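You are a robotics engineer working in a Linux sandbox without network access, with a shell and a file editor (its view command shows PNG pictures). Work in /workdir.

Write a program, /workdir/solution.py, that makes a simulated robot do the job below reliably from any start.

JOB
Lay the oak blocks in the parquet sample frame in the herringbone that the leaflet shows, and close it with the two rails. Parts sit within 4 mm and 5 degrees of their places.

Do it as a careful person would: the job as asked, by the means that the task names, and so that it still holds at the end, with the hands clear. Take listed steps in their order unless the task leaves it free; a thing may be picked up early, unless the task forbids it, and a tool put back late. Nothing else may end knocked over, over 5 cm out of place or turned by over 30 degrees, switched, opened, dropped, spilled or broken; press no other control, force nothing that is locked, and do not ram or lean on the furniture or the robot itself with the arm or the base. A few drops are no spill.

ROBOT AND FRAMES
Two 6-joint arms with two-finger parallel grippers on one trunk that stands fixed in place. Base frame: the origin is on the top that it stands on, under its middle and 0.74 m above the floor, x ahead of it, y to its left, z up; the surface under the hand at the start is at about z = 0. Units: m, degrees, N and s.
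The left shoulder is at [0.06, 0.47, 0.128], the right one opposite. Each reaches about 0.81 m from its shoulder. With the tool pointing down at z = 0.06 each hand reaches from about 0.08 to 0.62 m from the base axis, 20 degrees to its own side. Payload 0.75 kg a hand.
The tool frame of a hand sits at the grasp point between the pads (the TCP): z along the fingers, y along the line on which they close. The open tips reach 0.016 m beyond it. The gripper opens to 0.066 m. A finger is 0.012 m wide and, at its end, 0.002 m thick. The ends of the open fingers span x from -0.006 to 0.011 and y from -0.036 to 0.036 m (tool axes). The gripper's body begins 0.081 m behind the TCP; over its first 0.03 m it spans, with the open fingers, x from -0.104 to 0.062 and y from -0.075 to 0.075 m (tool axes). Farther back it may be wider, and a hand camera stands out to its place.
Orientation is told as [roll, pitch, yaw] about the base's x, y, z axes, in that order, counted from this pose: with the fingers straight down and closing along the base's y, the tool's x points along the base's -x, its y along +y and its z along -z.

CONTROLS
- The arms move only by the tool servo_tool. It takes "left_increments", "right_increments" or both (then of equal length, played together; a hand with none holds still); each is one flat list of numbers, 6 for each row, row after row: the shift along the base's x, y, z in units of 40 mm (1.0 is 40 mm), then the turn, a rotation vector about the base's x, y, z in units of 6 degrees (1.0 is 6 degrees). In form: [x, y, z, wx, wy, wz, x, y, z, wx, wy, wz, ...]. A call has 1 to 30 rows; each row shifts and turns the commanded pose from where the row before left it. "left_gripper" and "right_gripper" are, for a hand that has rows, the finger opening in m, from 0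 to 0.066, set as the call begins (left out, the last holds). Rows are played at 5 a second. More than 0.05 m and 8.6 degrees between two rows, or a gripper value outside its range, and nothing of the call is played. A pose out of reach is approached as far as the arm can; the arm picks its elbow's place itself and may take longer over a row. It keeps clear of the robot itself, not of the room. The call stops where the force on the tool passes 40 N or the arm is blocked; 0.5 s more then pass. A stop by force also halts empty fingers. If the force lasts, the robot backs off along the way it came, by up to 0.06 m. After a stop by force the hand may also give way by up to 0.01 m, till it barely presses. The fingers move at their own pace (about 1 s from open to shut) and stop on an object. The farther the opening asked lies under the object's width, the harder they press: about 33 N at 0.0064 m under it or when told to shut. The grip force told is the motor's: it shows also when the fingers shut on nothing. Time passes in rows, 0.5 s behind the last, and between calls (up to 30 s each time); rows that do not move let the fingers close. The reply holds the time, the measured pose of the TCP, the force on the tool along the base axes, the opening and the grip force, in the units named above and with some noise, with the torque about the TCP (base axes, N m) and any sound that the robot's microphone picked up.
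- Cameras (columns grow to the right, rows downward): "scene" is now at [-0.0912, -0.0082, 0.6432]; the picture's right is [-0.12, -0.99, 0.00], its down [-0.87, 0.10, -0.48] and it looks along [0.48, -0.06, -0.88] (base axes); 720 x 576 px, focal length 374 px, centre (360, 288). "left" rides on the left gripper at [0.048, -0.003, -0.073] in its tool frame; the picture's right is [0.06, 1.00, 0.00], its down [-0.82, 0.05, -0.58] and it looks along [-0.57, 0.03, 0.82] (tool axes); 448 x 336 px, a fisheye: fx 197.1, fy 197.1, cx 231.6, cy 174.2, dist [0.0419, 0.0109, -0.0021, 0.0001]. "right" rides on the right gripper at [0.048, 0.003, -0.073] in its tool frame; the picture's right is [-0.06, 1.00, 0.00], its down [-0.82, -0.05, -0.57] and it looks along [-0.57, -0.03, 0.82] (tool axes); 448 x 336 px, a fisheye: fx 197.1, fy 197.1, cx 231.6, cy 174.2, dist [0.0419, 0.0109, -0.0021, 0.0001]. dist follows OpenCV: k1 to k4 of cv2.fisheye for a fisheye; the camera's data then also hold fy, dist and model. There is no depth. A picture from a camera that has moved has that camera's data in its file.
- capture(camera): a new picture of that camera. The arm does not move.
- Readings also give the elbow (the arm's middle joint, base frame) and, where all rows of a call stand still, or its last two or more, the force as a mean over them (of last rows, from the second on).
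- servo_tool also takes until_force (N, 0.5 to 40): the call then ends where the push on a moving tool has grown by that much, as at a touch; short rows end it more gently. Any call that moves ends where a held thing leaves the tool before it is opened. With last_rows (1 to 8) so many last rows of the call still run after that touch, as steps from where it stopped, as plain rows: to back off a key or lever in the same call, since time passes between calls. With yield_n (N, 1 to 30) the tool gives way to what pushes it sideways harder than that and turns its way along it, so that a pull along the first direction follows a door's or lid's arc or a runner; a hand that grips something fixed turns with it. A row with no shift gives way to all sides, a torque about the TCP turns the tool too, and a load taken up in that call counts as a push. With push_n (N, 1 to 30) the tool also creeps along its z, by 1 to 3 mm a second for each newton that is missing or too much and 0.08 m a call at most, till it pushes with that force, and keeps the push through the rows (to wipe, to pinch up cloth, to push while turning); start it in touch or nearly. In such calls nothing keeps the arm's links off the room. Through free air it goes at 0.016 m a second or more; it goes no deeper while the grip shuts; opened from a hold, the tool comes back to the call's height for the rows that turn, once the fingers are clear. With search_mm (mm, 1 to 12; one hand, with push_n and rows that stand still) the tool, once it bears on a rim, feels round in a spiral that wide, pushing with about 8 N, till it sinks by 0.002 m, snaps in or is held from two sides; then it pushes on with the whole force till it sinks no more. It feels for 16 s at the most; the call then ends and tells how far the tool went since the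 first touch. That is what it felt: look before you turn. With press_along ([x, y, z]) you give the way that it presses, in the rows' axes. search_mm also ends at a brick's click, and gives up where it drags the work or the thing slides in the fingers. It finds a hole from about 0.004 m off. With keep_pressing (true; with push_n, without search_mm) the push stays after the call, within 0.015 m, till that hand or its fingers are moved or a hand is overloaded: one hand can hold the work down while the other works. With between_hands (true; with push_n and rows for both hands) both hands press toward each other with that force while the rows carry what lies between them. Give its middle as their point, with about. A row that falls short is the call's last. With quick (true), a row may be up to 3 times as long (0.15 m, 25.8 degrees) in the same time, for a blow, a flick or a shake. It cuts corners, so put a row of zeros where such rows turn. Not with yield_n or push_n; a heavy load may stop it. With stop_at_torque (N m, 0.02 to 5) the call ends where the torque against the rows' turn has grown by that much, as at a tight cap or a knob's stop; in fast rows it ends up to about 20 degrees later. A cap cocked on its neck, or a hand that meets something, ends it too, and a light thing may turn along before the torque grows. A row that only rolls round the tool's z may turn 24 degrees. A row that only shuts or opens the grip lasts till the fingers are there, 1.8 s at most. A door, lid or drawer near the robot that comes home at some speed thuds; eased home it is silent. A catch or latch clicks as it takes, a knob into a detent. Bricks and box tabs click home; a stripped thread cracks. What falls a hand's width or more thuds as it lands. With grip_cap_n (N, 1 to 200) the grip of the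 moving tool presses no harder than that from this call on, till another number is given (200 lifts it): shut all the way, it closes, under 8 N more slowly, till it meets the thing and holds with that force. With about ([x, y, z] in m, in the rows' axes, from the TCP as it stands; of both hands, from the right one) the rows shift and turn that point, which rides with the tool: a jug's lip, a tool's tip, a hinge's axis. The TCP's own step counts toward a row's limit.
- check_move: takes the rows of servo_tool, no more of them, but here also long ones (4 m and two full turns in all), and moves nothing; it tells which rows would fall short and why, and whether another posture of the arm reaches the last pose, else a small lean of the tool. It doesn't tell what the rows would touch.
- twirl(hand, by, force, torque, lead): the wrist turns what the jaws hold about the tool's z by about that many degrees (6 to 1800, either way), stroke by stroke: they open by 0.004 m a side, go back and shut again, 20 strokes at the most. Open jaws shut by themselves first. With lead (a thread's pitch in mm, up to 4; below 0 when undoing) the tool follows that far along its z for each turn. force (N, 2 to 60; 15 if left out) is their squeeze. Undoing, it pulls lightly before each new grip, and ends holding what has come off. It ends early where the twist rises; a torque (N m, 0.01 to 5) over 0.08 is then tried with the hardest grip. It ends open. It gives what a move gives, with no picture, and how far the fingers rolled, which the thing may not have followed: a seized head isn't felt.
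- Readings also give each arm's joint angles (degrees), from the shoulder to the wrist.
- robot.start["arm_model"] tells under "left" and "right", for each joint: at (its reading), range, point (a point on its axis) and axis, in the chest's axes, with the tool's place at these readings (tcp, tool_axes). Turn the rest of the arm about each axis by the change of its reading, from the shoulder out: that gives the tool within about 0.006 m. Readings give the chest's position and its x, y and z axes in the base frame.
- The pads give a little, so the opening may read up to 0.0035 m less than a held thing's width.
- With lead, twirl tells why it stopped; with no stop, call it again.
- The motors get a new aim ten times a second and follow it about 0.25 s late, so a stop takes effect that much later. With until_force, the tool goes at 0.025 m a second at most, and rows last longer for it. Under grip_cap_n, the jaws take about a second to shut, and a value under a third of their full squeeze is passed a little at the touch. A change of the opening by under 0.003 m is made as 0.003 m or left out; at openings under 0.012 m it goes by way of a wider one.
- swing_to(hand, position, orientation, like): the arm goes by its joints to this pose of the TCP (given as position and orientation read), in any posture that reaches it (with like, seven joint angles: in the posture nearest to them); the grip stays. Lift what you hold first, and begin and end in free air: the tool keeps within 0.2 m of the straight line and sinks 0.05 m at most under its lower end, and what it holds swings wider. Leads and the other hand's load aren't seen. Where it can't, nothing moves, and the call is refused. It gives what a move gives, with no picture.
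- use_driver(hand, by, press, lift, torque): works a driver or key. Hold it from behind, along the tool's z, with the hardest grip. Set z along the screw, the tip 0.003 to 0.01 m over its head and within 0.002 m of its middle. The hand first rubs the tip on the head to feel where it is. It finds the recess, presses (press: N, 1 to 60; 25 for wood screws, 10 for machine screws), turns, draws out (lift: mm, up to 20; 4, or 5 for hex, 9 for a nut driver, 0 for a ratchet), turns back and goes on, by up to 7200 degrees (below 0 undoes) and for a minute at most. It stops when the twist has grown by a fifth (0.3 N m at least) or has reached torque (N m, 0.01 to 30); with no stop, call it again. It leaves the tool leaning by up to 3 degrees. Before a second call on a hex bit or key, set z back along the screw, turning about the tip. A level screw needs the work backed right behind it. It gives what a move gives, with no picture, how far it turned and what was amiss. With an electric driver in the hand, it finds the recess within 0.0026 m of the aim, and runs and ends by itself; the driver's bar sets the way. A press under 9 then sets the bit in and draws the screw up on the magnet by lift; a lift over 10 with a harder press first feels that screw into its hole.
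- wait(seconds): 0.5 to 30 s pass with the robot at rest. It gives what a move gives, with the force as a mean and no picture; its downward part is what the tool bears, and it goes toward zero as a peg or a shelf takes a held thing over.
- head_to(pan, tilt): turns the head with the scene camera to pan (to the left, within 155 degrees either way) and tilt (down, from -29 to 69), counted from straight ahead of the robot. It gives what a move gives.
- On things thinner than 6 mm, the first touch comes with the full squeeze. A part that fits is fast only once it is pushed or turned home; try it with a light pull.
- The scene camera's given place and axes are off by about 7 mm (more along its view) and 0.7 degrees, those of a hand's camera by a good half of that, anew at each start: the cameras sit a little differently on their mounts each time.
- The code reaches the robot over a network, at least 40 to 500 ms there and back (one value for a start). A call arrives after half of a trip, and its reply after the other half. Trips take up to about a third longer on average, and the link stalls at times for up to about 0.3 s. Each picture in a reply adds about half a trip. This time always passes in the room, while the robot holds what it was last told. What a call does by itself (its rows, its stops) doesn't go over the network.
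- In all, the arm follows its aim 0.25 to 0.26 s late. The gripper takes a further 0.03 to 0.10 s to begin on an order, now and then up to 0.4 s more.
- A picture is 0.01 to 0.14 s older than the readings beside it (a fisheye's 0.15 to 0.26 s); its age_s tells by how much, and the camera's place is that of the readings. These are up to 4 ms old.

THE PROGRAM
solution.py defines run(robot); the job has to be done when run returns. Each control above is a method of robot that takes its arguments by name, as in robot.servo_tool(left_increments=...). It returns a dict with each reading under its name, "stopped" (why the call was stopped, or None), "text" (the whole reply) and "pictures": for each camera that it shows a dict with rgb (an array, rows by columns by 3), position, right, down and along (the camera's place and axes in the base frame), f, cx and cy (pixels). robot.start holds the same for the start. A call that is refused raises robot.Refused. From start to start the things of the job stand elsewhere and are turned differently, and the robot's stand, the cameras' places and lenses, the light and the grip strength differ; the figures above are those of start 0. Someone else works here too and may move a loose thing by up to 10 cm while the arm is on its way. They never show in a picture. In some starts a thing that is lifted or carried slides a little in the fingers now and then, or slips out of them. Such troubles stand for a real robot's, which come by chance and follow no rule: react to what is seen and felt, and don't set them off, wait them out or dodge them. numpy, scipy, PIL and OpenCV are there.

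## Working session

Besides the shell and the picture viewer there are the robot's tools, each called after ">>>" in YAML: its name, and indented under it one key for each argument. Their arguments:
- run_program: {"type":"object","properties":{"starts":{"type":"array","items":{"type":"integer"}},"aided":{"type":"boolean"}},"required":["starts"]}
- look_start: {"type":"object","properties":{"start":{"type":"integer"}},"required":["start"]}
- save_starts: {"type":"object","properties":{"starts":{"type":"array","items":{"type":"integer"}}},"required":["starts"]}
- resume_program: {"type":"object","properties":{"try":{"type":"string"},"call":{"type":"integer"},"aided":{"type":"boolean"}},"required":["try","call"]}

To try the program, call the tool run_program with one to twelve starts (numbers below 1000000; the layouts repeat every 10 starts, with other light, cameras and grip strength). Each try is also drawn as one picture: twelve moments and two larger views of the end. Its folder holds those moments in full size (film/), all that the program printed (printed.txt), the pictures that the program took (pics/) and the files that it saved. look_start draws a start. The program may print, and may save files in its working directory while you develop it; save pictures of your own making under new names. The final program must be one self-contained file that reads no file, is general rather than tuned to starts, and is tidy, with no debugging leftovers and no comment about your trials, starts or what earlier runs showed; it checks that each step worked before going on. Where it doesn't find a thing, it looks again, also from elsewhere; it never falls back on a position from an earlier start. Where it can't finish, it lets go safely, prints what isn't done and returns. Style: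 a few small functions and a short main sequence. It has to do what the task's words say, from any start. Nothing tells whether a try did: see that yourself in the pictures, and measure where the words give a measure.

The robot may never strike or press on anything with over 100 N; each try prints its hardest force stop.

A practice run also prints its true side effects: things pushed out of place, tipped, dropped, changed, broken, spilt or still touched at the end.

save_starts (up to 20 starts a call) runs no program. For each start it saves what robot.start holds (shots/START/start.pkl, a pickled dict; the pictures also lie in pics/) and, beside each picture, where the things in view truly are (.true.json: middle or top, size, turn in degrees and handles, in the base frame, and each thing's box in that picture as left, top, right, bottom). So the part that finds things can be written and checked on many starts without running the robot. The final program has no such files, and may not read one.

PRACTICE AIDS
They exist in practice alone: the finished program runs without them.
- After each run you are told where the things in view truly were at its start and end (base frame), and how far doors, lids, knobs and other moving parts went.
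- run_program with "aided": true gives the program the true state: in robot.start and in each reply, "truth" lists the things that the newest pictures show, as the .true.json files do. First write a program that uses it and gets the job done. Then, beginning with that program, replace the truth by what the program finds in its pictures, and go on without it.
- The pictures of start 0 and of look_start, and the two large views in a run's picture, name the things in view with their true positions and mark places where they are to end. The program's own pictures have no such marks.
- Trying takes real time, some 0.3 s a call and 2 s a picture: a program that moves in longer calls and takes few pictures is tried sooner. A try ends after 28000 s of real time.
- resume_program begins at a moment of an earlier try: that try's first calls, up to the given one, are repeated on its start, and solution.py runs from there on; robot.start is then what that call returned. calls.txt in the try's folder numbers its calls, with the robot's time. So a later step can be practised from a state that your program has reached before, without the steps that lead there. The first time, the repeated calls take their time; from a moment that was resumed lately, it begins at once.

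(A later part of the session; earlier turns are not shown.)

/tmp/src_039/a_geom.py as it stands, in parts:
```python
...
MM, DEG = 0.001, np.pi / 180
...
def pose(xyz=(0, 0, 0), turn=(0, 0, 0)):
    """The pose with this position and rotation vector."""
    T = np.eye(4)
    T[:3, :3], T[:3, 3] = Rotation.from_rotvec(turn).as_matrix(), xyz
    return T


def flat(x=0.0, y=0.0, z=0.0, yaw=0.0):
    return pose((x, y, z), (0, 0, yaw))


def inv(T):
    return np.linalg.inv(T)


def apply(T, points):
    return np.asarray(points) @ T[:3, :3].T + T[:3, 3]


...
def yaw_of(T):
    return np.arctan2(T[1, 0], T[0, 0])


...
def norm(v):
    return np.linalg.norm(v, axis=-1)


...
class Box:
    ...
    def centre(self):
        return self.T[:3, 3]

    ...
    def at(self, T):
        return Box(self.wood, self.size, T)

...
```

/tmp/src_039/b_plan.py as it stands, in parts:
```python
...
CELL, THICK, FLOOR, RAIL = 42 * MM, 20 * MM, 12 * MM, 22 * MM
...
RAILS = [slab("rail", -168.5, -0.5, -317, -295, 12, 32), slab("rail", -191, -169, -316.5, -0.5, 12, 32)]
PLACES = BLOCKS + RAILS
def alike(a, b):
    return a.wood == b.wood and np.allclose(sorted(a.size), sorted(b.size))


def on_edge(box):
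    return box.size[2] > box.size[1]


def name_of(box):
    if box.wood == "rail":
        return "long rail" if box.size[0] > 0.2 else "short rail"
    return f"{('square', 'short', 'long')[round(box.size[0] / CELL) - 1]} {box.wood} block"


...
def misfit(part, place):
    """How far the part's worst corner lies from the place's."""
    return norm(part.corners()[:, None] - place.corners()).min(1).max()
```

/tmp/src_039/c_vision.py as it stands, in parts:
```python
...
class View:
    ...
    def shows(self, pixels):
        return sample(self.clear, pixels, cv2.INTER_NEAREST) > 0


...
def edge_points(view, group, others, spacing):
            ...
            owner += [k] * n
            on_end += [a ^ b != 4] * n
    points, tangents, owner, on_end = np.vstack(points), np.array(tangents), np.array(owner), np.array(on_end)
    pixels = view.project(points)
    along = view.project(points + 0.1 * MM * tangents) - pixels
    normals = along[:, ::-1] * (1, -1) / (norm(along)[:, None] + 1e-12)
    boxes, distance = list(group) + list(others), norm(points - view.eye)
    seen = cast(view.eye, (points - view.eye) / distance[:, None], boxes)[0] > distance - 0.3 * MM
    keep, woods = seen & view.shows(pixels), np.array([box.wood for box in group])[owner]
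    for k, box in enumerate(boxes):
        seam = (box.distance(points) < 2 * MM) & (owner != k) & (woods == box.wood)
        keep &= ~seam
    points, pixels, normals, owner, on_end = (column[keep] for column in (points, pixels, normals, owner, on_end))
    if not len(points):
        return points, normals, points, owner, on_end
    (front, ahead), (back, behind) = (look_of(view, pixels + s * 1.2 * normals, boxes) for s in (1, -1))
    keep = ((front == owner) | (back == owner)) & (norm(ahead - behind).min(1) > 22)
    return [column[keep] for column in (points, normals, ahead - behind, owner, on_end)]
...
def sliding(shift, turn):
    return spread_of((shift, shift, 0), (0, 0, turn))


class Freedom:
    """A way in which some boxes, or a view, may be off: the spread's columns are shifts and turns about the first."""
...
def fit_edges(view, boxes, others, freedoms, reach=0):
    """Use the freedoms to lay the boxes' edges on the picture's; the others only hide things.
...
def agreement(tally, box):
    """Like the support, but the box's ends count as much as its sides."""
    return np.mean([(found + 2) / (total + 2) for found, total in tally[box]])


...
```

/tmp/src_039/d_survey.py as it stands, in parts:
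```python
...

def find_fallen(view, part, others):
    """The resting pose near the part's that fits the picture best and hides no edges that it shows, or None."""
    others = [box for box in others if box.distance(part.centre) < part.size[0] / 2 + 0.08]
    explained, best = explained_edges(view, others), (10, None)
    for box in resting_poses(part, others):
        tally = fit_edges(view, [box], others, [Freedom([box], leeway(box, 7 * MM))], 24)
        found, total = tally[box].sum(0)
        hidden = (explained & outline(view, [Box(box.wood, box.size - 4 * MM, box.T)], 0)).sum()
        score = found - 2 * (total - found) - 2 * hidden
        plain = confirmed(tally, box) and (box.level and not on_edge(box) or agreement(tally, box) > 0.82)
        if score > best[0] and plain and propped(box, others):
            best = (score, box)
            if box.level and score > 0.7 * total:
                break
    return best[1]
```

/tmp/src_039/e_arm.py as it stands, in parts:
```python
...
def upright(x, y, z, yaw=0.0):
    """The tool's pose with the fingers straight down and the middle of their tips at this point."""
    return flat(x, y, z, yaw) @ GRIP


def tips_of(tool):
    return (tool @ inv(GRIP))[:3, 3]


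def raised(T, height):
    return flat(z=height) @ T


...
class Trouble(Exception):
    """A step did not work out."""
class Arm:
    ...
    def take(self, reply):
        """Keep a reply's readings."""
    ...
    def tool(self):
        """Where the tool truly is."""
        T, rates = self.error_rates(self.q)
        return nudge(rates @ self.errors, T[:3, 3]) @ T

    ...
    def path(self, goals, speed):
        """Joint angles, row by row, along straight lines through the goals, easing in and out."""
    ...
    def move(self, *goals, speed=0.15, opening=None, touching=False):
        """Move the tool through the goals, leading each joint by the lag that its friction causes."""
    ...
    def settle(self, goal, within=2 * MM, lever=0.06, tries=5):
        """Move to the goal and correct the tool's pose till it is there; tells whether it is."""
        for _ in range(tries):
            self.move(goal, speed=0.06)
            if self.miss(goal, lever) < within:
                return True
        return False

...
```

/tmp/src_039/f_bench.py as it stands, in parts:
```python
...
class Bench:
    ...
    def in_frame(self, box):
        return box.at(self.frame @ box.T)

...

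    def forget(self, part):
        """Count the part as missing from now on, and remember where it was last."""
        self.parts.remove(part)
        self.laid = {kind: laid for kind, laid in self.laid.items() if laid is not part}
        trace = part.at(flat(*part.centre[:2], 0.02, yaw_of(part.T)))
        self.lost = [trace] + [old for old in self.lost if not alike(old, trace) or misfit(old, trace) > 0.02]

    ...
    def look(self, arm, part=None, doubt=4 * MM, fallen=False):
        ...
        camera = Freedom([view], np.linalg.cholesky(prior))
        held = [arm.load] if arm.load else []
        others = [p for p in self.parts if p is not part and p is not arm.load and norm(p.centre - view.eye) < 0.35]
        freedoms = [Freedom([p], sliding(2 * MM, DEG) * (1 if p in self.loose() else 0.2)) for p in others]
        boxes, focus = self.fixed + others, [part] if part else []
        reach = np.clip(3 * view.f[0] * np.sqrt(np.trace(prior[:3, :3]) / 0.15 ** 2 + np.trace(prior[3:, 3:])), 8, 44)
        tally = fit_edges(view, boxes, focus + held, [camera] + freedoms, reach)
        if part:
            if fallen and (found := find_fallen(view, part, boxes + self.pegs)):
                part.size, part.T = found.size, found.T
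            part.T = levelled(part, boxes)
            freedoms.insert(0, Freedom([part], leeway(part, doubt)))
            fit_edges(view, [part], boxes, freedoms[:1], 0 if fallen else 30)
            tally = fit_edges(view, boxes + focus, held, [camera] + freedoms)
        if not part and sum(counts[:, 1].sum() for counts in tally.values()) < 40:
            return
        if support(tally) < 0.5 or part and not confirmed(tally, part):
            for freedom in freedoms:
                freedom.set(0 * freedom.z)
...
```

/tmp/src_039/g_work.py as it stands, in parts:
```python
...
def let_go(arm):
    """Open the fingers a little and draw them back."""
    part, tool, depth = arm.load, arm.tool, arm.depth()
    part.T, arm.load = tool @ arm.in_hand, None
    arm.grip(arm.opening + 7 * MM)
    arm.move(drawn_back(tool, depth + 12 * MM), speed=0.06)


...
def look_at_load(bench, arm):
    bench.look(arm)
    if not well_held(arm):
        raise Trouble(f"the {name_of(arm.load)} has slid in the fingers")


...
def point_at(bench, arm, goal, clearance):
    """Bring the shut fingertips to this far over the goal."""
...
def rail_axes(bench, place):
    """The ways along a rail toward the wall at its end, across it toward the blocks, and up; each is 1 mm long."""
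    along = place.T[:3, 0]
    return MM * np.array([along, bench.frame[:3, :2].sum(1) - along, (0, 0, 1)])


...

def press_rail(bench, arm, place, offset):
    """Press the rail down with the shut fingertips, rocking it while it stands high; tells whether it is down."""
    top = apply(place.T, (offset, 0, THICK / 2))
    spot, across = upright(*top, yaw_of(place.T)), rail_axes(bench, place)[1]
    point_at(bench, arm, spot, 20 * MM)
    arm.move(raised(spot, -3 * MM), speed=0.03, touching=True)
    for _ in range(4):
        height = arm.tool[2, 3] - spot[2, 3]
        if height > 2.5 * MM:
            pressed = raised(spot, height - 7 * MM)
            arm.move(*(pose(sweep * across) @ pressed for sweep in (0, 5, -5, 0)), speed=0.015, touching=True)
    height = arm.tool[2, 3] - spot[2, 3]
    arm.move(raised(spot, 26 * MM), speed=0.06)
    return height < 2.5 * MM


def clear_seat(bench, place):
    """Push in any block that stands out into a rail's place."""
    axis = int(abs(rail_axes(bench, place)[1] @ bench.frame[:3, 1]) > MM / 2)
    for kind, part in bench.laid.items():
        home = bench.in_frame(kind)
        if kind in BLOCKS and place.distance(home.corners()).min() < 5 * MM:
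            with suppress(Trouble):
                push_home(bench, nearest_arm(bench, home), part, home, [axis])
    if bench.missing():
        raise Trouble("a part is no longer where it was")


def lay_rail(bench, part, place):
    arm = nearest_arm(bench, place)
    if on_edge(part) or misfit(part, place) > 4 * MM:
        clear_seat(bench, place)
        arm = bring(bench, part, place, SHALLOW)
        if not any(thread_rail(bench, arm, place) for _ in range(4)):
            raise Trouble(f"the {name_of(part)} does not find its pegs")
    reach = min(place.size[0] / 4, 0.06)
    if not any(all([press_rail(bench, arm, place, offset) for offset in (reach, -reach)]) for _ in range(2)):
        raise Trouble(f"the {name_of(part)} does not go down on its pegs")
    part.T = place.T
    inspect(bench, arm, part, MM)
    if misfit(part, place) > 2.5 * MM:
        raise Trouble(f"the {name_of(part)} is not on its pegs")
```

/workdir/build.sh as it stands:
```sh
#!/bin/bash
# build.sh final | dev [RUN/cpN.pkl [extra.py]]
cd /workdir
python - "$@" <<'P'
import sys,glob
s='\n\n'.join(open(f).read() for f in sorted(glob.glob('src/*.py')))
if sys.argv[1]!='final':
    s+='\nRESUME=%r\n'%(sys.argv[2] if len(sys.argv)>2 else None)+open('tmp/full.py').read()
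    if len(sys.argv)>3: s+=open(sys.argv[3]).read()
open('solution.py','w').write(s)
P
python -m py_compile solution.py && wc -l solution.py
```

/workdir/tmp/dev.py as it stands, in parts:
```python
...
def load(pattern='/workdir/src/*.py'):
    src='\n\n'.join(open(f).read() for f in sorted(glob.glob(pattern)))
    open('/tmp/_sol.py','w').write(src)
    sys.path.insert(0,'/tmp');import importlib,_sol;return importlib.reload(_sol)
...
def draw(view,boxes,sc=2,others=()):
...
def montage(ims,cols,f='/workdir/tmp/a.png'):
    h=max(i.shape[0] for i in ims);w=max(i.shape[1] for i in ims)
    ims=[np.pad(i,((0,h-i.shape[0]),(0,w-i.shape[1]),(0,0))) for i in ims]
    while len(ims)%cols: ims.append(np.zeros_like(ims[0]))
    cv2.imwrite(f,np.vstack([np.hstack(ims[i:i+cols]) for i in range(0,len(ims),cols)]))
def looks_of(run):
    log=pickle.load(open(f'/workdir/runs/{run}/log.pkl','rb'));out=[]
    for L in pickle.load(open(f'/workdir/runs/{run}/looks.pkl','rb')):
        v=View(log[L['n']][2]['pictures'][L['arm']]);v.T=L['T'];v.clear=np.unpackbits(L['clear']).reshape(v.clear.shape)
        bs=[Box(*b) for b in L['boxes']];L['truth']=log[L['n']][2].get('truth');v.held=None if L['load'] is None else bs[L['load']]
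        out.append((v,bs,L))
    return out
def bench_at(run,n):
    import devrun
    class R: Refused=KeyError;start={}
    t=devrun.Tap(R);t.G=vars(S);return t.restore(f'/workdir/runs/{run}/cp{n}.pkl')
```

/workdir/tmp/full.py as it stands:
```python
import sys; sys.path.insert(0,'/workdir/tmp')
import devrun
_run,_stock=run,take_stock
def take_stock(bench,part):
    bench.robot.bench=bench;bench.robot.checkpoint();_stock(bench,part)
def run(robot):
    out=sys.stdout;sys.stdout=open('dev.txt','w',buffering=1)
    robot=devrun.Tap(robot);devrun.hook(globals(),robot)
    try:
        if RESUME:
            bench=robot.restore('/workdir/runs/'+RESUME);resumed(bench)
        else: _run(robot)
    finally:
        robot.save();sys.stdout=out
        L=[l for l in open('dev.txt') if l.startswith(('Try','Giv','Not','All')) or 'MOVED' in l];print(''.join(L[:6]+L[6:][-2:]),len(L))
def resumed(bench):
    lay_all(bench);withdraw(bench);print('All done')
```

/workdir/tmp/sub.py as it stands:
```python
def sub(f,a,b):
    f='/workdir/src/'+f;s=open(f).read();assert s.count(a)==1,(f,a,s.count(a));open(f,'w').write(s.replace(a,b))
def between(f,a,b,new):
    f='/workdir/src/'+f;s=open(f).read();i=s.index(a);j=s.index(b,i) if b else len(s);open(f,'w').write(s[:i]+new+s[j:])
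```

```bash
cd /workdir
cat > tmp/t_press.py <<'P'
import sys;sys.path.insert(0,'/workdir/tmp')
from dev import *
run,cp,a,b=sys.argv[1],int(sys.argv[2]),int(sys.argv[3]),int(sys.argv[4])
B=bench_at(run,cp);log=pickle.load(open(f'/workdir/runs/{run}/log.pkl','rb'))
for n in range(a,b):
    k,kw,r=log[n]
    if k!='servo_tool': continue
    arm=B.arms[0 if 'left_increments' in kw else 1];arm.take(r);inc=np.reshape(kw[arm.name+'_increments'],(-1,6))
    print(n,arm.name[0],len(inc),'dz %.1f'%(inc[:,2].sum()*40),'tips',apply(inv(B.frame),tips_of(arm.tool))*1e3,'F',r[arm.name+'_wrist_force'],'w %.1f'%(arm.opening*1e3))
P
grep CHECKPOINT runs/040_start212/dev.txt | sed -n 14,20p; python tmp/t_press.py 040_start212 $(grep CHECKPOINT runs/040_start212/dev.txt | awk '$2>790{print $2;exit}') 761 803
```

```text
CHECKPOINT 582
CHECKPOINT 644
CHECKPOINT 706
CHECKPOINT 794
CHECKPOINT 838
CHECKPOINT 886
CHECKPOINT 935
761 r 4 dz -3.3 tips [-184.9 -164.2   49. ] F [6.6, 18.2, -3.3] w 20.8
762 r 2 dz 0.1 tips [-185.7 -164.9   49. ] F [4.3, 12.4, -4.0] w 20.8
763 r 5 dz -26.0 tips [-185.  -164.8   36.6] F [0.2, 1.6, 4.0] w 20.8
764 r 6 dz 3.2 tips [-184.6 -157.7   35.7] F [-7.3, -23.6, 1.4] w 20.8
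765 r 6 dz -6.1 tips [-182.5 -157.9   30.5] F [-8.4, -19.8, 2.2] w 20.8
766 r 3 dz 10.7 tips [-181.7 -157.8   30.3] F [5.2, 15.5, -3.3] w 20.8
767 r 3 dz 0.0 tips [-183.6 -156.4   31.9] F [3.5, 14.3, -2.1] w 25.7
768 r 13 dz 4.0 tips [-181.8 -155.2   37.1] F [5.2, 15.1, -1.7] w 25.9
769 r 7 dz 22.6 tips [-180.7 -158.2   53.8] F [0.6, 1.2, -6.9] w 25.9
770 r 7 dz -7.0 tips [-179.7  -97.9   59.9] F [-5.8, -20.7, -2.4] w 0.0
771 r 3 dz -11.0 tips [-179.4  -98.8   53. ] F [1.4, 3.4, 4.2] w 0.0
772 r 6 dz -23.5 tips [-179.9  -98.1   34.4] F [3.5, 11.3, 13.7] w 0.0
773 r 5 dz 48.4 tips [-180.   -97.1   57. ] F [0.1, 0.0, -5.4] w 0.0
774 r 9 dz -6.7 tips [-178.7 -218.7   62.1] F [6.7, 14.6, -0.9] w 0.0
775 r 4 dz -21.1 tips [-180.8 -219.2   54.7] F [1.5, 1.9, 4.6] w 0.0
776 r 2 dz 1.3 tips [-180.4 -218.7   52.2] F [-2.3, -6.8, 1.6] w 0.0
777 r 6 dz -25.9 tips [-180.5 -217.6   34.6] F [1.3, 3.5, 16.6] w 0.0
778 r 12 dz 1.2 tips [-180.2 -216.7   34.5] F [-4.3, -11.8, 11.6] w 0.0
779 r 12 dz -0.1 tips [-179.6 -216.3   34.5] F [-4.3, -9.8, 11.9] w 0.0
780 r 12 dz -0.0 tips [-179.4 -215.5   34.6] F [-3.1, -8.9, 10.0] w 0.0
781 r 12 dz 0.1 tips [-179.5 -215.6   34.6] F [-3.8, -9.3, 9.9] w 0.0
782 r 5 dz 41.6 tips [-180.2 -219.1   56.1] F [-0.9, 0.2, -6.6] w 0.0
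783 r 9 dz -6.5 tips [-180.6  -97.6   57.7] F [-5.8, -21.2, -3.3] w 0.0
784 r 3 dz 7.4 tips [-179.8  -97.4   51.7] F [8.3, 26.1, 1.1] w 0.0
785 r 6 dz -39.1 tips [-179.1  -98.3   34.6] F [2.7, 6.8, 12.1] w 0.0
786 r 12 dz 1.7 tips [-180.3  -99.3   34.6] F [-6.3, -19.2, 4.9] w 0.0
787 r 12 dz -0.0 tips [-180.1  -98.    34.6] F [-1.3, -2.3, 5.8] w 0.0
788 r 12 dz -0.0 tips [-182.   -97.2   34.8] F [-6.4, -19.1, 3.4] w 0.0
789 r 12 dz 0.2 tips [-182.6  -98.2   34.7] F [-6.1, -19.5, 2.4] w 0.0
790 r 5 dz 46.6 tips [-179.7  -98.1   58.2] F [2.8, 10.1, -3.8] w 0.0
791 r 9 dz -7.7 tips [-179.4 -218.4   63.6] F [4.7, 14.5, -1.0] w 0.0
792 r 4 dz -22.4 tips [-181.9 -218.8   53. ] F [0.0, 0.7, 4.0] w 0.0
793 r 6 dz -23.9 tips [-180.1 -217.8   34.4] F [0.2, 0.3, 15.4] w 0.0
794 r 5 dz 43.2 tips [-178.2 -219.6   56.7] F [1.2, 0.4, -7.5] w 0.0
795 r 26 dz 187.2 tips [-161.4 -699.   258.4] F [-5.6, 2.7, -7.6] w 0.0
```

```bash
cd /workdir && grep -h "Trying" runs/0[2-4]*/dev.txt runs/03[69]*/printed.txt | sed -E 's/(long|short|square) (dark|light) block/BLOCK/; s/left|right/X/' | sort | uniq -c | sort -rn | head -30; grep -l "go down on its pegs" runs/*/dev.txt
cat > tmp/t_bias.py <<'P'
import sys,os;sys.path.insert(0,'/workdir/tmp')
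from dev import *
for run in sys.argv[1:]:
    try:
        cps=sorted(int(f[2:-4]) for f in os.listdir(f'/workdir/runs/{run}') if f.startswith('cp'))
        B=bench_at(run,cps[-1]);log=pickle.load(open(f'/workdir/runs/{run}/log.pkl','rb'))
    except Exception as e: continue
    out={'s':[],'l':[]}
    for n,(k,kw,r) in enumerate(log):
        if k!='servo_tool': continue
        arm=B.arms[0 if 'left_increments' in kw else 1];arm.take(r);p=apply(inv(B.frame),tips_of(arm.tool))*1e3
        if arm.opening<.002 and 26<p[2]<46:
            if abs(p[1]+306)<5 and abs(abs(p[0]+84.5)-42)<5: out['s'].append(p[2]-32)
            if abs(p[0]+180)<5 and abs(abs(p[1]+158.5)-60)<5: out['l'].append(p[2]-32)
    print(run,np.round(out['s'][:10],1),np.round(out['l'][:12],1))
P
python tmp/t_bias.py $(ls runs | grep -E "^0(24|25|30|38|40)_")
python - <<'P'
import sys;sys.path.insert(0,'/workdir/tmp')
from dev import *
LL=looks_of('040_start204')
for i in range(84,97):
    v,bs,L=LL[i];print(i,len(bs),end='; ')
P
```

```text
     62 Trying again: the BLOCK slipped out of the X hand.
     46 Trying again: the X arm does not reach far enough.
     45 Trying again: the X camera does not show the BLOCK.
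     26 Trying again: there is no room to put the long rail down.
     13 Trying again: a part is no longer where it was.
     11 Trying again: the fingers did not close on the BLOCK.
     11 Trying again: the X arm was stopped on its way.
      9 Trying again: the long rail does not go down on its pegs.
      8 Trying again: a BLOCK is no longer where it was.
      6 Trying again: the short rail slipped out of the X hand.
      6 Trying again: the BLOCK was X to tip over onto its face.
      5 Trying again: the BLOCK has slid in the fingers.
      5 Trying again: the BLOCK could not be gripped where it lay.
      4 Trying again: the fingers did not close on the long rail.
      3 Trying again: there is no room to grip the BLOCK.
      3 Trying again: the long rail could not be gripped where it lay.
      3 Trying again: no BLOCK is to be seen.
      2 Trying again: the long rail was X to tip over onto its face.
      2 Trying again: the long rail slipped out of the X hand.
      2 Trying again: the fingers did not get down behind the BLOCK.
      2 Trying again: the BLOCK lay on its edge and was turned over.
      2 Trying again: the BLOCK did not go down to the board.
      2 Trying again: the BLOCK could not be brought to its place.
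      2 Trying again: no hand can take the BLOCK.
      1 Trying again: there is no room to grip the long rail.
      1 Trying again: the short rail was X to tip over onto its face.
      1 Trying again: the fingers did not get down around the BLOCK.
      1 Trying again: the X camera does not show the short rail.
      1 Trying again: the BLOCK does not go home.
runs/040_start212/dev.txt
024_start10 [2.4 2.2] [2.3 2.2]
024_start11 [2.3 2.6] [2.4 2.6]
024_start12 [1.3 1.5] [1.6 1.4]
024_start15 [1.9 1.8] [2.1 2.1]
024_start16 [0.3 0.3] [0.2 0.5]
024_start17 [2.3 2.1] [2.3 2.4]
025_start14 [1.9 1.6] [1.9 1.8]
025_start19 [0.5 0.5] [0.1 0.5]
025_start23 [0.1 0.3] [ 0.4 -0. ]
030_start122 [] []
030_start133 [0.4 0.3] []
030_start146 [0.  0.4] [0.2 0.3]
030_start151 [] []
030_start169 [0.4 0.4] [0.5 0.4]
030_start18 [] []
038_start120 [2.2 2.3] [2.  2.3 2.4 2.4 2.4 2.4 2.2 2.  2.2]
038_start138 [-0.8 -0.9] [-0.9 -0.8]
038_start157 [1.8 1.8] [1.5 1.8]
038_start165 [0.9 1. ] [0.8 1. ]
038_start179 [0.8 0.9] [0.6 0.7]
038_start202 [0.3 0. ] [0.4 0.4]
040_start204 [1.4 1.7] [1.6 1.5]
040_start208 [1.9 2.1] [1.7 1.9]
040_start212 [2.4 2.4] [2.1 2.6 2.5 2.5 2.6 2.5 2.3 2.3 2.3 2.5 2.4 2.3]
84 17; 85 17; 86 17; 87 17; 88 17; 89 17; 90 17; 91 17; 92 16; 93 16; 94 16; 95 16; 96 17; 
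```

```bash
cd /workdir && python - <<'P'
import sys;sys.path.insert(0,'/workdir/tmp')
from dev import *
LL=looks_of('040_start204')
v,bs,L=LL[92];rail=[b for b in LL[91][1] if b.wood=='rail' and b.centre[2]<.015]
print([(name_of(b),b.centre,yaw_of(b.T)/DEG) for b in rail],norm(rail[0].centre-v.eye))
t=fit_edges(v,bs+rail,[],[Freedom(rail,sliding(2*MM,DEG))]);print(t[rail[0]],rail[0].centre)
montage([draw(v,bs+rail,3)],1)
P
```

```text
[('long rail', array([ 0.4 , -0.22,  0.01]), np.float64(179.64616638195875))] 0.30027462147706346
[[ 0 19]
 [ 0  0]] [ 0.4  -0.22  0.01]
```

View /workdir/tmp/a.png

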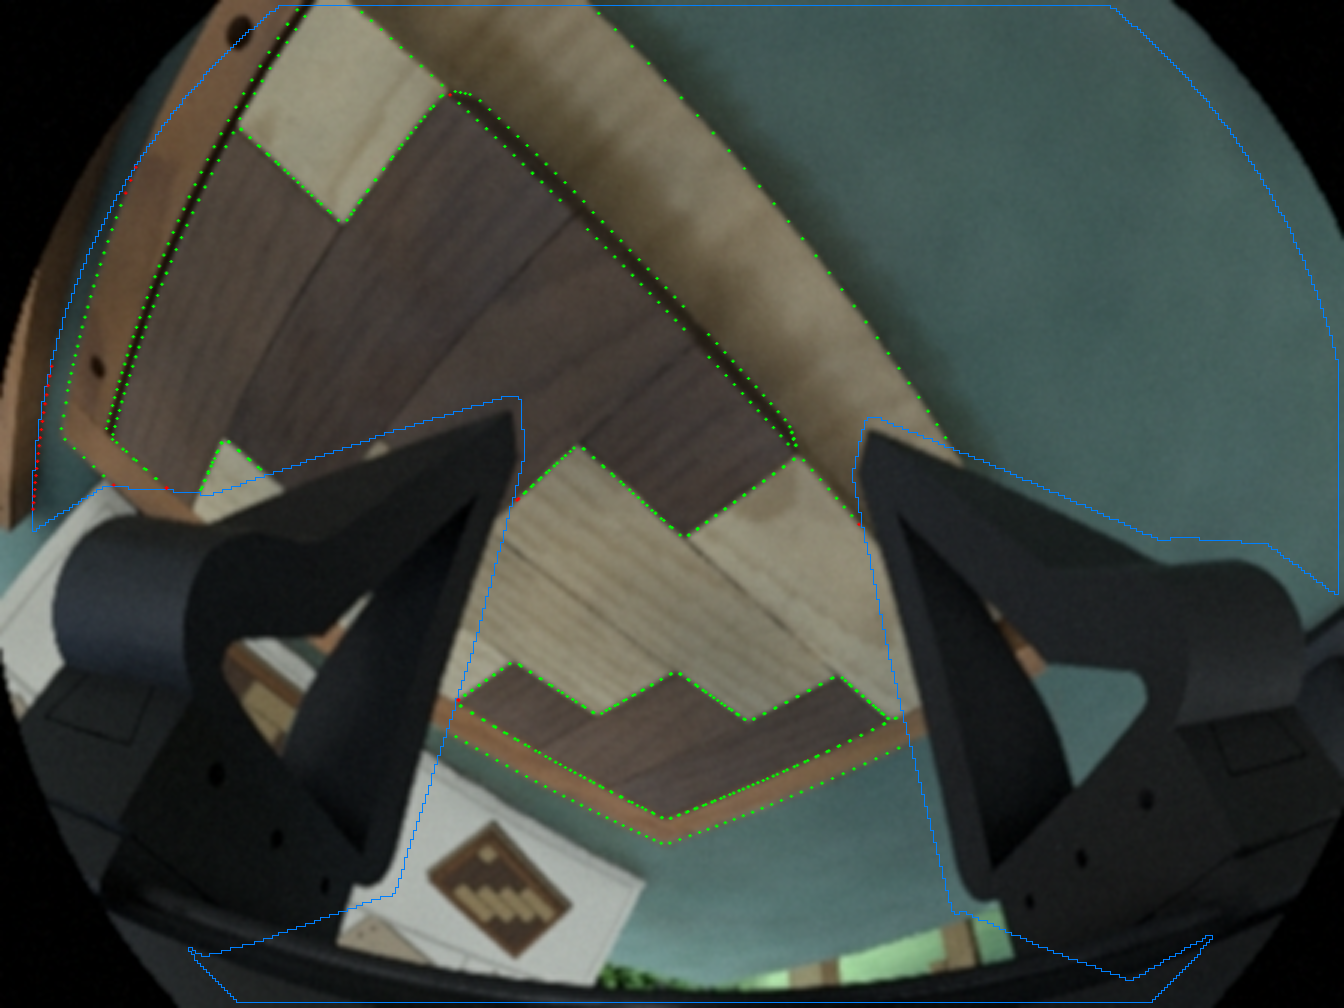

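```bash
cd /workdir && python - <<'P'
import sys;sys.path.insert(0,'tmp')
from sub import *
sub('c_vision.py','''    keep, woods = seen & view.shows(pixels), np.array([box.wood for box in group])[owner]
''','''    keep = seen & view.shows(pixels + 2 * normals) & view.shows(pixels - 2 * normals)
    woods = np.array([box.wood for box in group])[owner]
''')
between('g_work.py','def press_rail(','def clear_seat(','''def feel_top(bench, arm, spot):
    """Set the shut fingertips down on the surface at this pose; gives how high over it they come to rest."""
    point_at(bench, arm, spot, 20 * MM)
    arm.move(raised(spot, -3 * MM), speed=0.03, touching=True)
    return arm.tool[2, 3] - spot[2, 3]


def press_rail(bench, arm, place):
    """Press both halves of the rail down, rocking it while it stands over the blocks; tells whether it is flush."""
    across, reach, heights = rail_axes(bench, place)[1], min(place.size[0] / 4, 0.06), []
    first, second, beside_it = (upright(*apply(place.T, (along, 0, THICK / 2)) + inward * across, yaw_of(place.T))
                                for along, inward in ((reach, 0), (-reach, 0), (reach, 30)))
    flush = feel_top(bench, arm, beside_it) + 1.5 * MM
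    arm.move(raised(beside_it, 26 * MM), speed=0.06)
    for spot in (first, second):
        height = feel_top(bench, arm, spot)
        for _ in range(4):
            if height > flush:
                pressed = raised(spot, height - 7 * MM)
                arm.move(*(pose(sweep * across) @ pressed for sweep in (0, 5, -5, 0)), speed=0.015, touching=True)
                height = arm.tool[2, 3] - spot[2, 3]
        heights.append(height)
        arm.move(raised(spot, 26 * MM), speed=0.06)
    return max(heights) <= flush


''')
sub('g_work.py','''    reach = min(place.size[0] / 4, 0.06)
    if not any(all([press_rail(bench, arm, place, offset) for offset in (reach, -reach)]) for _ in range(2)):
''','''    if not any(press_rail(bench, arm, place) for _ in range(2)):
''')
sub('d_survey.py','''def find_fallen(view, part, others):
''','''def find_in_place(view, places, others):
    """The one of these places that the picture plainly shows filled, or None."""
    for place in places:
        tally = fit_edges(view, [place], others, [Freedom([place], sliding(0.7 * MM, 0.2 * DEG))])
        if agreement(tally, place) > 0.9 and tally[place][:, 0].sum() > 30:
            return place
    return None


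def find_fallen(view, part, others):
''')
sub('f_bench.py','''            if fallen and (found := find_fallen(view, part, boxes + self.pegs)):
                part.size, part.T = found.size, found.T
''','''            if fallen and (found := find_in_place(view, self.places_at(part), boxes)
                           or find_fallen(view, part, boxes + self.pegs)):
                part.size, part.T = found.size, found.T
''')
sub('f_bench.py','''    def forget(self, part):
''','''    def places_at(self, part):
        """The places not yet done that are meant for such a part and lie about where it is."""
        places = [self.in_frame(kind) for kind in PLACES if kind not in self.laid and alike(kind, part)]
        return [place for place in places if misfit(place, part) < 0.035]

    def forget(self, part):
''')
P
cat tmp/t_vanish.py; cat tmp/survey_all.sh
cat > tmp/t_place.py <<'P'
import sys,time;sys.path.insert(0,'/workdir/tmp')
from dev import *
import collections
C=collections.Counter()
for run in sys.argv[1:]:
  for i,(v,bs,L) in enumerate(looks_of(run)):
    if not L['fallen'] or not L['truth'] or L['part'] is None: continue
    p=bs[L['part']];p.size,p.T=L['P0'];others=[b for b in bs if b is not p]
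    places=[k.at(L['frame']@k.T) for k in PLACES if alike(k,p)];places=[q for q in places if misfit(q,p)<.035 and min(misfit(q,o) for o in others)>.006]
    if not places: continue
    TF=flat(.4045,.1575 if L['frame'][1,3]>.11 else .0575)
    tr=[t for t in L['truth'] if 'leaf' not in t['name'] and ('rail' in t['name'])==(p.wood=='rail') and (p.wood=='rail' or p.wood in t['name']) and abs(max(t['size'])-p.size[0])<.022]
    err=min([999]+[norm(apply(L['frame']@inv(TF),t['centre'])-q.centre)*1e3 for t in tr for q in places])
    f=find_in_place(v,places,others);key=(name_of(p),'home' if err<2.5 else 'off',bool(f));C[key]+=1
    if (err<2.5)!=bool(f):
        q=places[0];t=fit_edges(v,[q],others,[Freedom([q],sliding(.7*MM,.2*DEG))]);print(run,i,key,'%.1f'%err,t[q].ravel())
print(C)
P
python tmp/t_place.py 040_start212 037_start122 038_start120 038_start138 038_start157 038_start165 038_start179 038_start202 030_start146 030_start169 030_start133
```

```text
import sys;sys.path.insert(0,'/workdir/tmp')
from dev import *
P,A=[],[]
def count(v,bs,b,free=True):
    T=[x.T for x in bs];tl=fit_edges(v,bs,[],[Freedom([b],sliding(.4*MM,.2*DEG))])
    for x,t in zip(bs,T): x.T=t
    return tl
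for run in sys.argv[1:]:
  for i,(v,bs,L) in enumerate(looks_of(run)):
    if L['part'] is None or bs[L['part']].centre[2]<.015: continue
    pl=[p.at(L['frame']@p.T) for p in BLOCKS];there=[next((b for b in bs if alike(b,p) and misfit(b,p)<.003),None) for p in pl]
    n=next((k for k,t in enumerate(there) if t is None),12)
    if n==0 or not any(bs[L['part']] is t for t in there): continue
    tl=count(v,bs,there[0])
    for k in range(n): P.append((run,i,k,*tl[there[k]].ravel()))
    if n<12: A.append((run,i,n,*count(v,bs+[pl[n]],pl[n])[pl[n]].ravel()))
pickle.dump((P,A),open('/tmp/van.pkl','wb'))
export OMP_NUM_THREADS=1 OPENBLAS_NUM_THREADS=1
cd /workdir
python tmp/t_survey.py $(seq 0 19) $(seq 100 129) > /tmp/s1.txt 2>&1 & sleep 2; python tmp/t_survey.py $(seq 130 179) > /tmp/s2.txt 2>&1; wait
cat /tmp/s1.txt /tmp/s2.txt | awk '!/14 of 14 kept 14/ || $9>3.5 || $13>17'
038_start202 26 ('long dark block', 'home', False) 1.2 [41 47 14 16]
038_start202 28 ('long dark block', 'home', False) 2.0 [42 43 10 14]
Counter({('long rail', 'home', True): 24, ('short dark block', 'off', False): 7, ('long light block', 'off', False): 2, ('long dark block', 'off', False): 2, ('square dark block', 'off', False): 2, ('long dark block', 'home', False): 2, ('short dark block', 'home', True): 1, ('long dark block', 'home', True): 1, ('square light block', 'off', False): 1})
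```

```bash
cd /workdir && cat > tmp/t_margin.py <<'P'
import sys,os;sys.path.insert(0,'/workdir/tmp')
from dev import *
for run in sys.argv[1:]:
    try: log=pickle.load(open(f'/workdir/runs/{run}/log.pkl','rb'));LL=pickle.load(open(f'/workdir/runs/{run}/looks.pkl','rb'))
    except Exception as e: continue
    w={'rail':[],'blk':[]};mis=[]
    for L in LL:
        bs=[Box(*b) for b in L['boxes']]
        if L['load'] is not None:
            b=bs[L['load']];o=log[L['n']-1][2][L['arm']+'_grip_width']*1e3
            if not on_edge(b): w['rail' if b.wood=='rail' else 'blk'].append(o)
        if L['part'] is not None and bs[L['part']].wood=='rail' and not L.get('fallen'):
            b=bs[L['part']];m=min(misfit(b,k.at(L['frame']@k.T)) for k in RAILS)
            if m<.005: mis.append(m*1e3)
    print(run[4:],'rail',np.round([min(w['rail']),max(w['rail'])],1) if w['rail'] else '','blk',np.round([min(w['blk']),max(w['blk'])],1) if w['blk'] else '','misfit',np.round(mis[:3],1))
P
python tmp/t_margin.py $(ls runs | grep -E "^0(24|25|30|38|40)_"); bash tmp/survey_all.sh
```

```text
start10 rail [20.6 20.6] blk [40.3 41.6] misfit [0.4 1.9]
start11 rail [20.8 20.8] blk [40.5 40.8] misfit [0.9 0.9]
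start12 rail [20.4 20.9] blk [40.5 40.7] misfit [0.7 0.5]
start15 rail [20.4 20.8] blk [40.4 40.8] misfit [0.5 0.4]
start16 rail [20.6 20.9] blk [40.6 40.8] misfit [0.6 0.6]
start17 rail [20.5 20.9] blk [40.3 40.7] misfit [0.6 0.9]
start14 rail [20.8 20.8] blk [40.6 40.9] misfit [1. 1.]
start18 rail  blk  misfit []
start19 rail [20.6 20.8] blk [40.3 40.7] misfit [0.7 0.9]
start23 rail [20.7 21.1] blk [40.6 41. ] misfit [0.8 0.7]
start122 rail  blk [40.6 41. ] misfit []
start133 rail [20.8 20.8] blk [40.4 40.8] misfit [0.3]
start146 rail [20.6 20.9] blk [40.6 40.6] misfit [0.6 0.7]
start151 rail  blk [40.4 40.7] misfit []
start169 rail [20.7 20.7] blk [40.5 40.8] misfit [0.5 1. ]
start18 rail [20.6 20.6] blk [40.6 40.6] misfit []
start120 rail [20.4 20.7] blk [40.5 40.8] misfit [0.4 0.4]
start138 rail [20.4 20.8] blk [40.4 40.8] misfit [0.5 0.6]
start157 rail [20.5 20.9] blk [40.3 40.7] misfit [0.5 1. ]
start165 rail [20.6 20.9] blk [40.6 40.8] misfit [0.6 0.5]
start179 rail [20.6 20.7] blk [40.5 40.6] misfit [0.4 0.7]
start202 rail [20.7 21. ] blk [40.6 40.9] misfit [0.6 0.5]
start204 rail [20.5 20.8] blk [40.5 40.8] misfit [0.6 1. ]
start208 rail [20.5 20.9] blk [40.7 40.7] misfit [0.7 0.7]
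start212 rail [20.5 20.8] blk [40.5 40.8] misfit [0.7 0.5]
8 10 of 14 kept 10 err max 12.2 med 1.3 shift 3.8 rot 1.12 frame (405.8+157.4j) 0.6 t 1.3 ['square dark block', 'short dark block', 'long dark block', 'long rail']
10 13 of 14 kept 13 err max 3.2 med 1.7 shift 14.9 rot 0.19 frame (405+57.5j) 0.1 t 1.5 ['square dark block']
11 13 of 14 kept 13 err max 2.6 med 1.7 shift 2.4 rot 0.73 frame (404.9+157.3j) 0.0 t 1.6 ['square dark block']
100 13 of 14 kept 13 err max 1.3 med 0.8 shift 2.3 rot 0.27 frame (404.6+58.1j) 0.1 t 1.6 ['square dark block']
101 13 of 14 kept 13 err max 3.1 med 1.9 shift 9.5 rot 0.41 frame (404.6+156.6j) 0.0 t 1.9 ['square dark block']
105 13 of 13 kept 13 err max 4.7 med 1.9 shift 13.6 rot 0.14 frame (404.4+156.6j) 0.1 t 1.4 []
118 13 of 14 kept 13 err max 17.4 med 2.6 shift 10.8 rot -0.10 frame (405.8+157.3j) 0.3 t 1.4 ['square dark block']
119 13 of 14 kept 13 err max 1.8 med 1.3 shift 5.0 rot 0.15 frame (404.6+157.2j) 0.0 t 1.4 ['long dark block']
120 14 of 14 kept 14 err max 1.6 med 1.2 shift 18.3 rot 0.55 frame (404.2+58.5j) 0.0 t 1.4 []
124 14 of 14 kept 14 err max 3.9 med 1.5 shift 12.5 rot -0.50 frame (404.1+156.6j) 0.1 t 2.2 []
135 12 of 13 kept 12 err max 15.8 med 3.4 shift 6.2 rot 0.48 frame (405.6+157.5j) 0.5 t 1.2 ['short dark block']
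138 12 of 14 kept 12 err max 14.4 med 2.5 shift 13.3 rot 1.22 frame (405.7+156.6j) 0.4 t 1.8 ['square dark block', 'short dark block']
140 12 of 14 kept 12 err max 1.6 med 1.1 shift 12.1 rot 0.49 frame (404.5+58j) 0.0 t 1.3 ['square dark block', 'short dark block']
141 13 of 14 kept 13 err max 4.0 med 1.9 shift 18.3 rot -0.20 frame (404.5+156.1j) 0.1 t 1.7 ['square dark block']
144 14 of 14 kept 14 err max 3.8 med 1.7 shift 12.2 rot 0.30 frame (404.5+156.6j) 0.0 t 1.2 []
152 14 of 14 kept 14 err max 1.7 med 1.2 shift 17.2 rot -0.15 frame (404.1+157.7j) 0.0 t 1.5 []
154 12 of 14 kept 12 err max 2.2 med 1.1 shift 1.0 rot -0.39 frame (404.3+157.8j) 0.1 t 1.3 ['square dark block', 'short dark block']
160 13 of 14 kept 13 err max 16.8 med 2.1 shift 2.1 rot 1.07 frame (405.8+57.3j) 0.3 t 2.2 ['square dark block']
161 13 of 14 kept 13 err max 2.2 med 1.4 shift 10.4 rot 0.30 frame (404.5+157.1j) 0.0 t 1.7 ['square dark block']
168 10 of 14 kept 10 err max 12.6 med 1.5 shift 2.8 rot 0.89 frame (406.5+157.5j) 0.5 t 1.8 ['square dark block', 'short dark block', 'long dark block', 'long rail']
175 13 of 13 kept 13 err max 1.9 med 1.5 shift 9.2 rot 0.29 frame (404.6+157.6j) 0.1 t 1.5 []
179 13 of 14 kept 13 err max 2.0 med 1.3 shift 6.5 rot 0.02 frame (404.4+157.2j) 0.1 t 1.8 ['long dark block']
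```

```bash
cd /workdir && cat /tmp/s1.txt /tmp/s2.txt | awk '{k+=$6} END{print "kept now",k}'; mv src src_new && cp -r /tmp/src_039 src && bash tmp/survey_all.sh >/dev/null; rm -rf src && mv src_new src; cat /tmp/s1.txt /tmp/s2.txt | awk '{k+=$6} END{print "kept before",k}'
python - <<'P'
import sys;sys.path.insert(0,'tmp')
from sub import *
sub('g_work.py','''    if misfit(part, place) > 2.5 * MM:
        raise Trouble(f"the {name_of(part)} is not on''','''    if misfit(part, place) > 3 * MM:
        raise Trouble(f"the {name_of(part)} is not on''')
P
cat > tmp/x_high.py <<'P'

import os
_thread=thread_rail;_left={'short rail':1,'long rail':1};_start=int(os.getcwd().split('start')[-1])
def thread_rail(bench,arm,place):
    if not _left[name_of(place)]: return _thread(bench,arm,place)
    _left[name_of(place)]=0;look_at_load(bench,arm);axes,seat=rail_axes(bench,place),place.T@inv(arm.in_hand)
    off={204:(-6,-3),208:(-12,-1),212:(-3,-4)}[_start]
    arm.settle(pose((*off,25)@axes)@seat,1.8*MM,place.size[0]/2,tries=6);arm.move(pose((*off,13)@axes)@seat,speed=.015,touching=True)
    print('INJECT high',name_of(place));part=arm.load;let_go(arm);part.T=place.T;return True
_feel=feel_top
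def feel_top(bench,arm,spot):
    h=_feel(bench,arm,spot);print('   feel %.1f'%(h*1e3));return h
P
for s in 204 208 212; do grep CHECKPOINT runs/040_start$s/dev.txt | sed -n 11,17p | tr '\n' ' '; grep -n -m1 "short rail" runs/040_start$s/dev.txt | cut -c1-30; done
```

```text
kept now 1372
kept before 1372
CHECKPOINT 496 CHECKPOINT 536 CHECKPOINT 598 CHECKPOINT 661 CHECKPOINT 681 101:611 look84 l  sup 0.89/502
CHECKPOINT 469 CHECKPOINT 509 CHECKPOINT 546 CHECKPOINT 607 CHECKPOINT 675 106:621 look86 l  sup 0.92/441
CHECKPOINT 494 CHECKPOINT 535 CHECKPOINT 540 CHECKPOINT 582 CHECKPOINT 644 CHECKPOINT 706 CHECKPOINT 794 111:657 look90 l  sup 0.99/418
```

```bash
cd /workdir && ./build.sh dev 040_start204/cp598.pkl,040_start208/cp607.pkl,040_start212/cp644.pkl tmp/x_high.py && grep -n "RESUME" -A3 tmp/full.py | head; grep -n "RESUME" tmp/x_one.py; cat tmp/x_one.py
```

```text
1677 solution.py
10:        if RESUME:
11:            bench=robot.restore('/workdir/runs/'+RESUME);resumed(bench)
12-        else: _run(robot)
13-    finally:
14-        robot.save();sys.stdout=out
16:if isinstance(RESUME,str) and ',' in RESUME: RESUME=next((r for r in RESUME.split(',') if r.split('/')[0].endswith('start'+_st)),None)

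def resumed(bench):
    global PLACES
    n=len(bench.laid)+int(os.environ.get('MORE',1));la=lay_all
    class Done(BaseException): pass
    ts=globals()['take_stock']
    def take_stock2(b,p):
        if len(b.laid)>=n: raise Done
        ts(b,p)
    globals()['take_stock']=take_stock2
    try: lay_all(bench)
    except Done: pass
    withdraw(bench);print('All done')
import os
_st=os.getcwd().split('start')[-1]
if isinstance(RESUME,str) and ',' in RESUME: RESUME=next((r for r in RESUME.split(',') if r.split('/')[0].endswith('start'+_st)),None)
```

```bash
cd /workdir && cat >> tmp/x_high.py <<'P'
RESUME=next(r for r in RESUME.split(',') if r.split('/')[0].endswith('start%d'%_start))
P
./build.sh dev 040_start204/cp598.pkl,040_start208/cp607.pkl,040_start212/cp644.pkl tmp/x_high.py
```

```text
1678 solution.py
```

>>> resume_program:
  try: "040_start212"
  call: 644
  aided: true

```text
start 212: the program ran to its end; ended at 1801 s after 334 calls; force stops 0; side effects: none; picture: runs/041_start212/film.png
truly, at the start (base frame, m): long light oak block middle [0.215, 0.294, 0.01], turned 11.0 degrees; long light oak block middle [0.212, -0.251, 0.01], turned 23.0 degrees; long light oak block middle [0.211, 0.386, 0.01], turned 1.0 degrees; square light oak block middle [0.388, 0.372, 0.01], turned -30.0 degrees; square dark oak block middle [0.434, -0.453, 0.01], turned -7.0 degrees; long light oak block middle [0.24, -0.34, 0.01], turned -4.0 degrees; long dark oak block middle [0.245, 0.477, 0.01], turned -22.0 degrees; short dark oak block middle [0.375, 0.296, 0.01], turned 8.0 degrees; short dark oak block middle [0.428, -0.361, 0.01], turned -6.0 degrees; long dark oak block middle [0.244, -0.456, 0.01], turned -23.0 degrees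; square dark oak block middle [0.511, 0.393, 0.01], turned 11.0 degrees; long dark oak block middle [0.457, -0.285, 0.01], turned 4.0 degrees; short frame rail middle [0.335, 0.232, 0.01], turned 1.0 degrees; long frame rail middle [0.452, -0.189, 0.01], turned 11.0 degrees
truly, at the end (base frame, m): 
Trying again: the right camera does not show the short rail.
Trying again: the short rail was left to tip over onto its face.
Trying again: the right camera does not show the long rail.
All done
 4
```

>>> resume_program:
  try: "040_start208"
  call: 607
  aided: true

```text
start 208: the program ran to its end; ended at 2089 s after 462 calls; force stops 1, the hardest at 40 N; side effects: none; picture: runs/042_start208/film.png
truly, at the start (base frame, m): long light oak block middle [0.258, 0.305, 0.01], turned 4.0 degrees; long light oak block middle [0.273, -0.263, 0.01], turned 0.0 degrees; long light oak block middle [0.28, 0.382, 0.01], turned 2.0 degrees; square light oak block middle [0.39, 0.347, 0.01], turned -8.0 degrees; square dark oak block middle [0.509, -0.34, 0.01], turned 12.0 degrees; long light oak block middle [0.128, -0.3, 0.01], turned -4.0 degrees; long dark oak block middle [0.266, 0.479, 0.01], turned -23.0 degrees; short dark oak block middle [0.427, 0.28, 0.01], turned 5.0 degrees; short dark oak block middle [0.333, -0.356, 0.01], turned -3.0 degrees; long dark oak block middle [0.242, -0.457, 0.01], turned -26.0 degrees; square dark oak block middle [0.4, 0.481, 0.01], turned 16.0 degrees; long dark oak block middle [0.438, -0.278, 0.01], turned -1.0 degrees; short frame rail middle [0.324, 0.22, 0.01], turned 6.0 degrees; long frame rail middle [0.392, -0.207, 0.01], turned -3.0 degrees; parquet leaflet middle [0.616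, 0.061, 0.133], turned -95.0 degrees
truly, at the end (base frame, m): 
Trying again: the short rail does not go down on its pegs.
Trying again: the fingers did not close on the short rail.
Trying again: the fingers did not close on the short rail.
Trying again: a part is no longer where it was.
Trying again: the short rail could not be gripped where it lay.
Trying again: the short rail was left to tip over onto its face.
Trying again: the long rail does not go down on its pegs.
All done
 8
```

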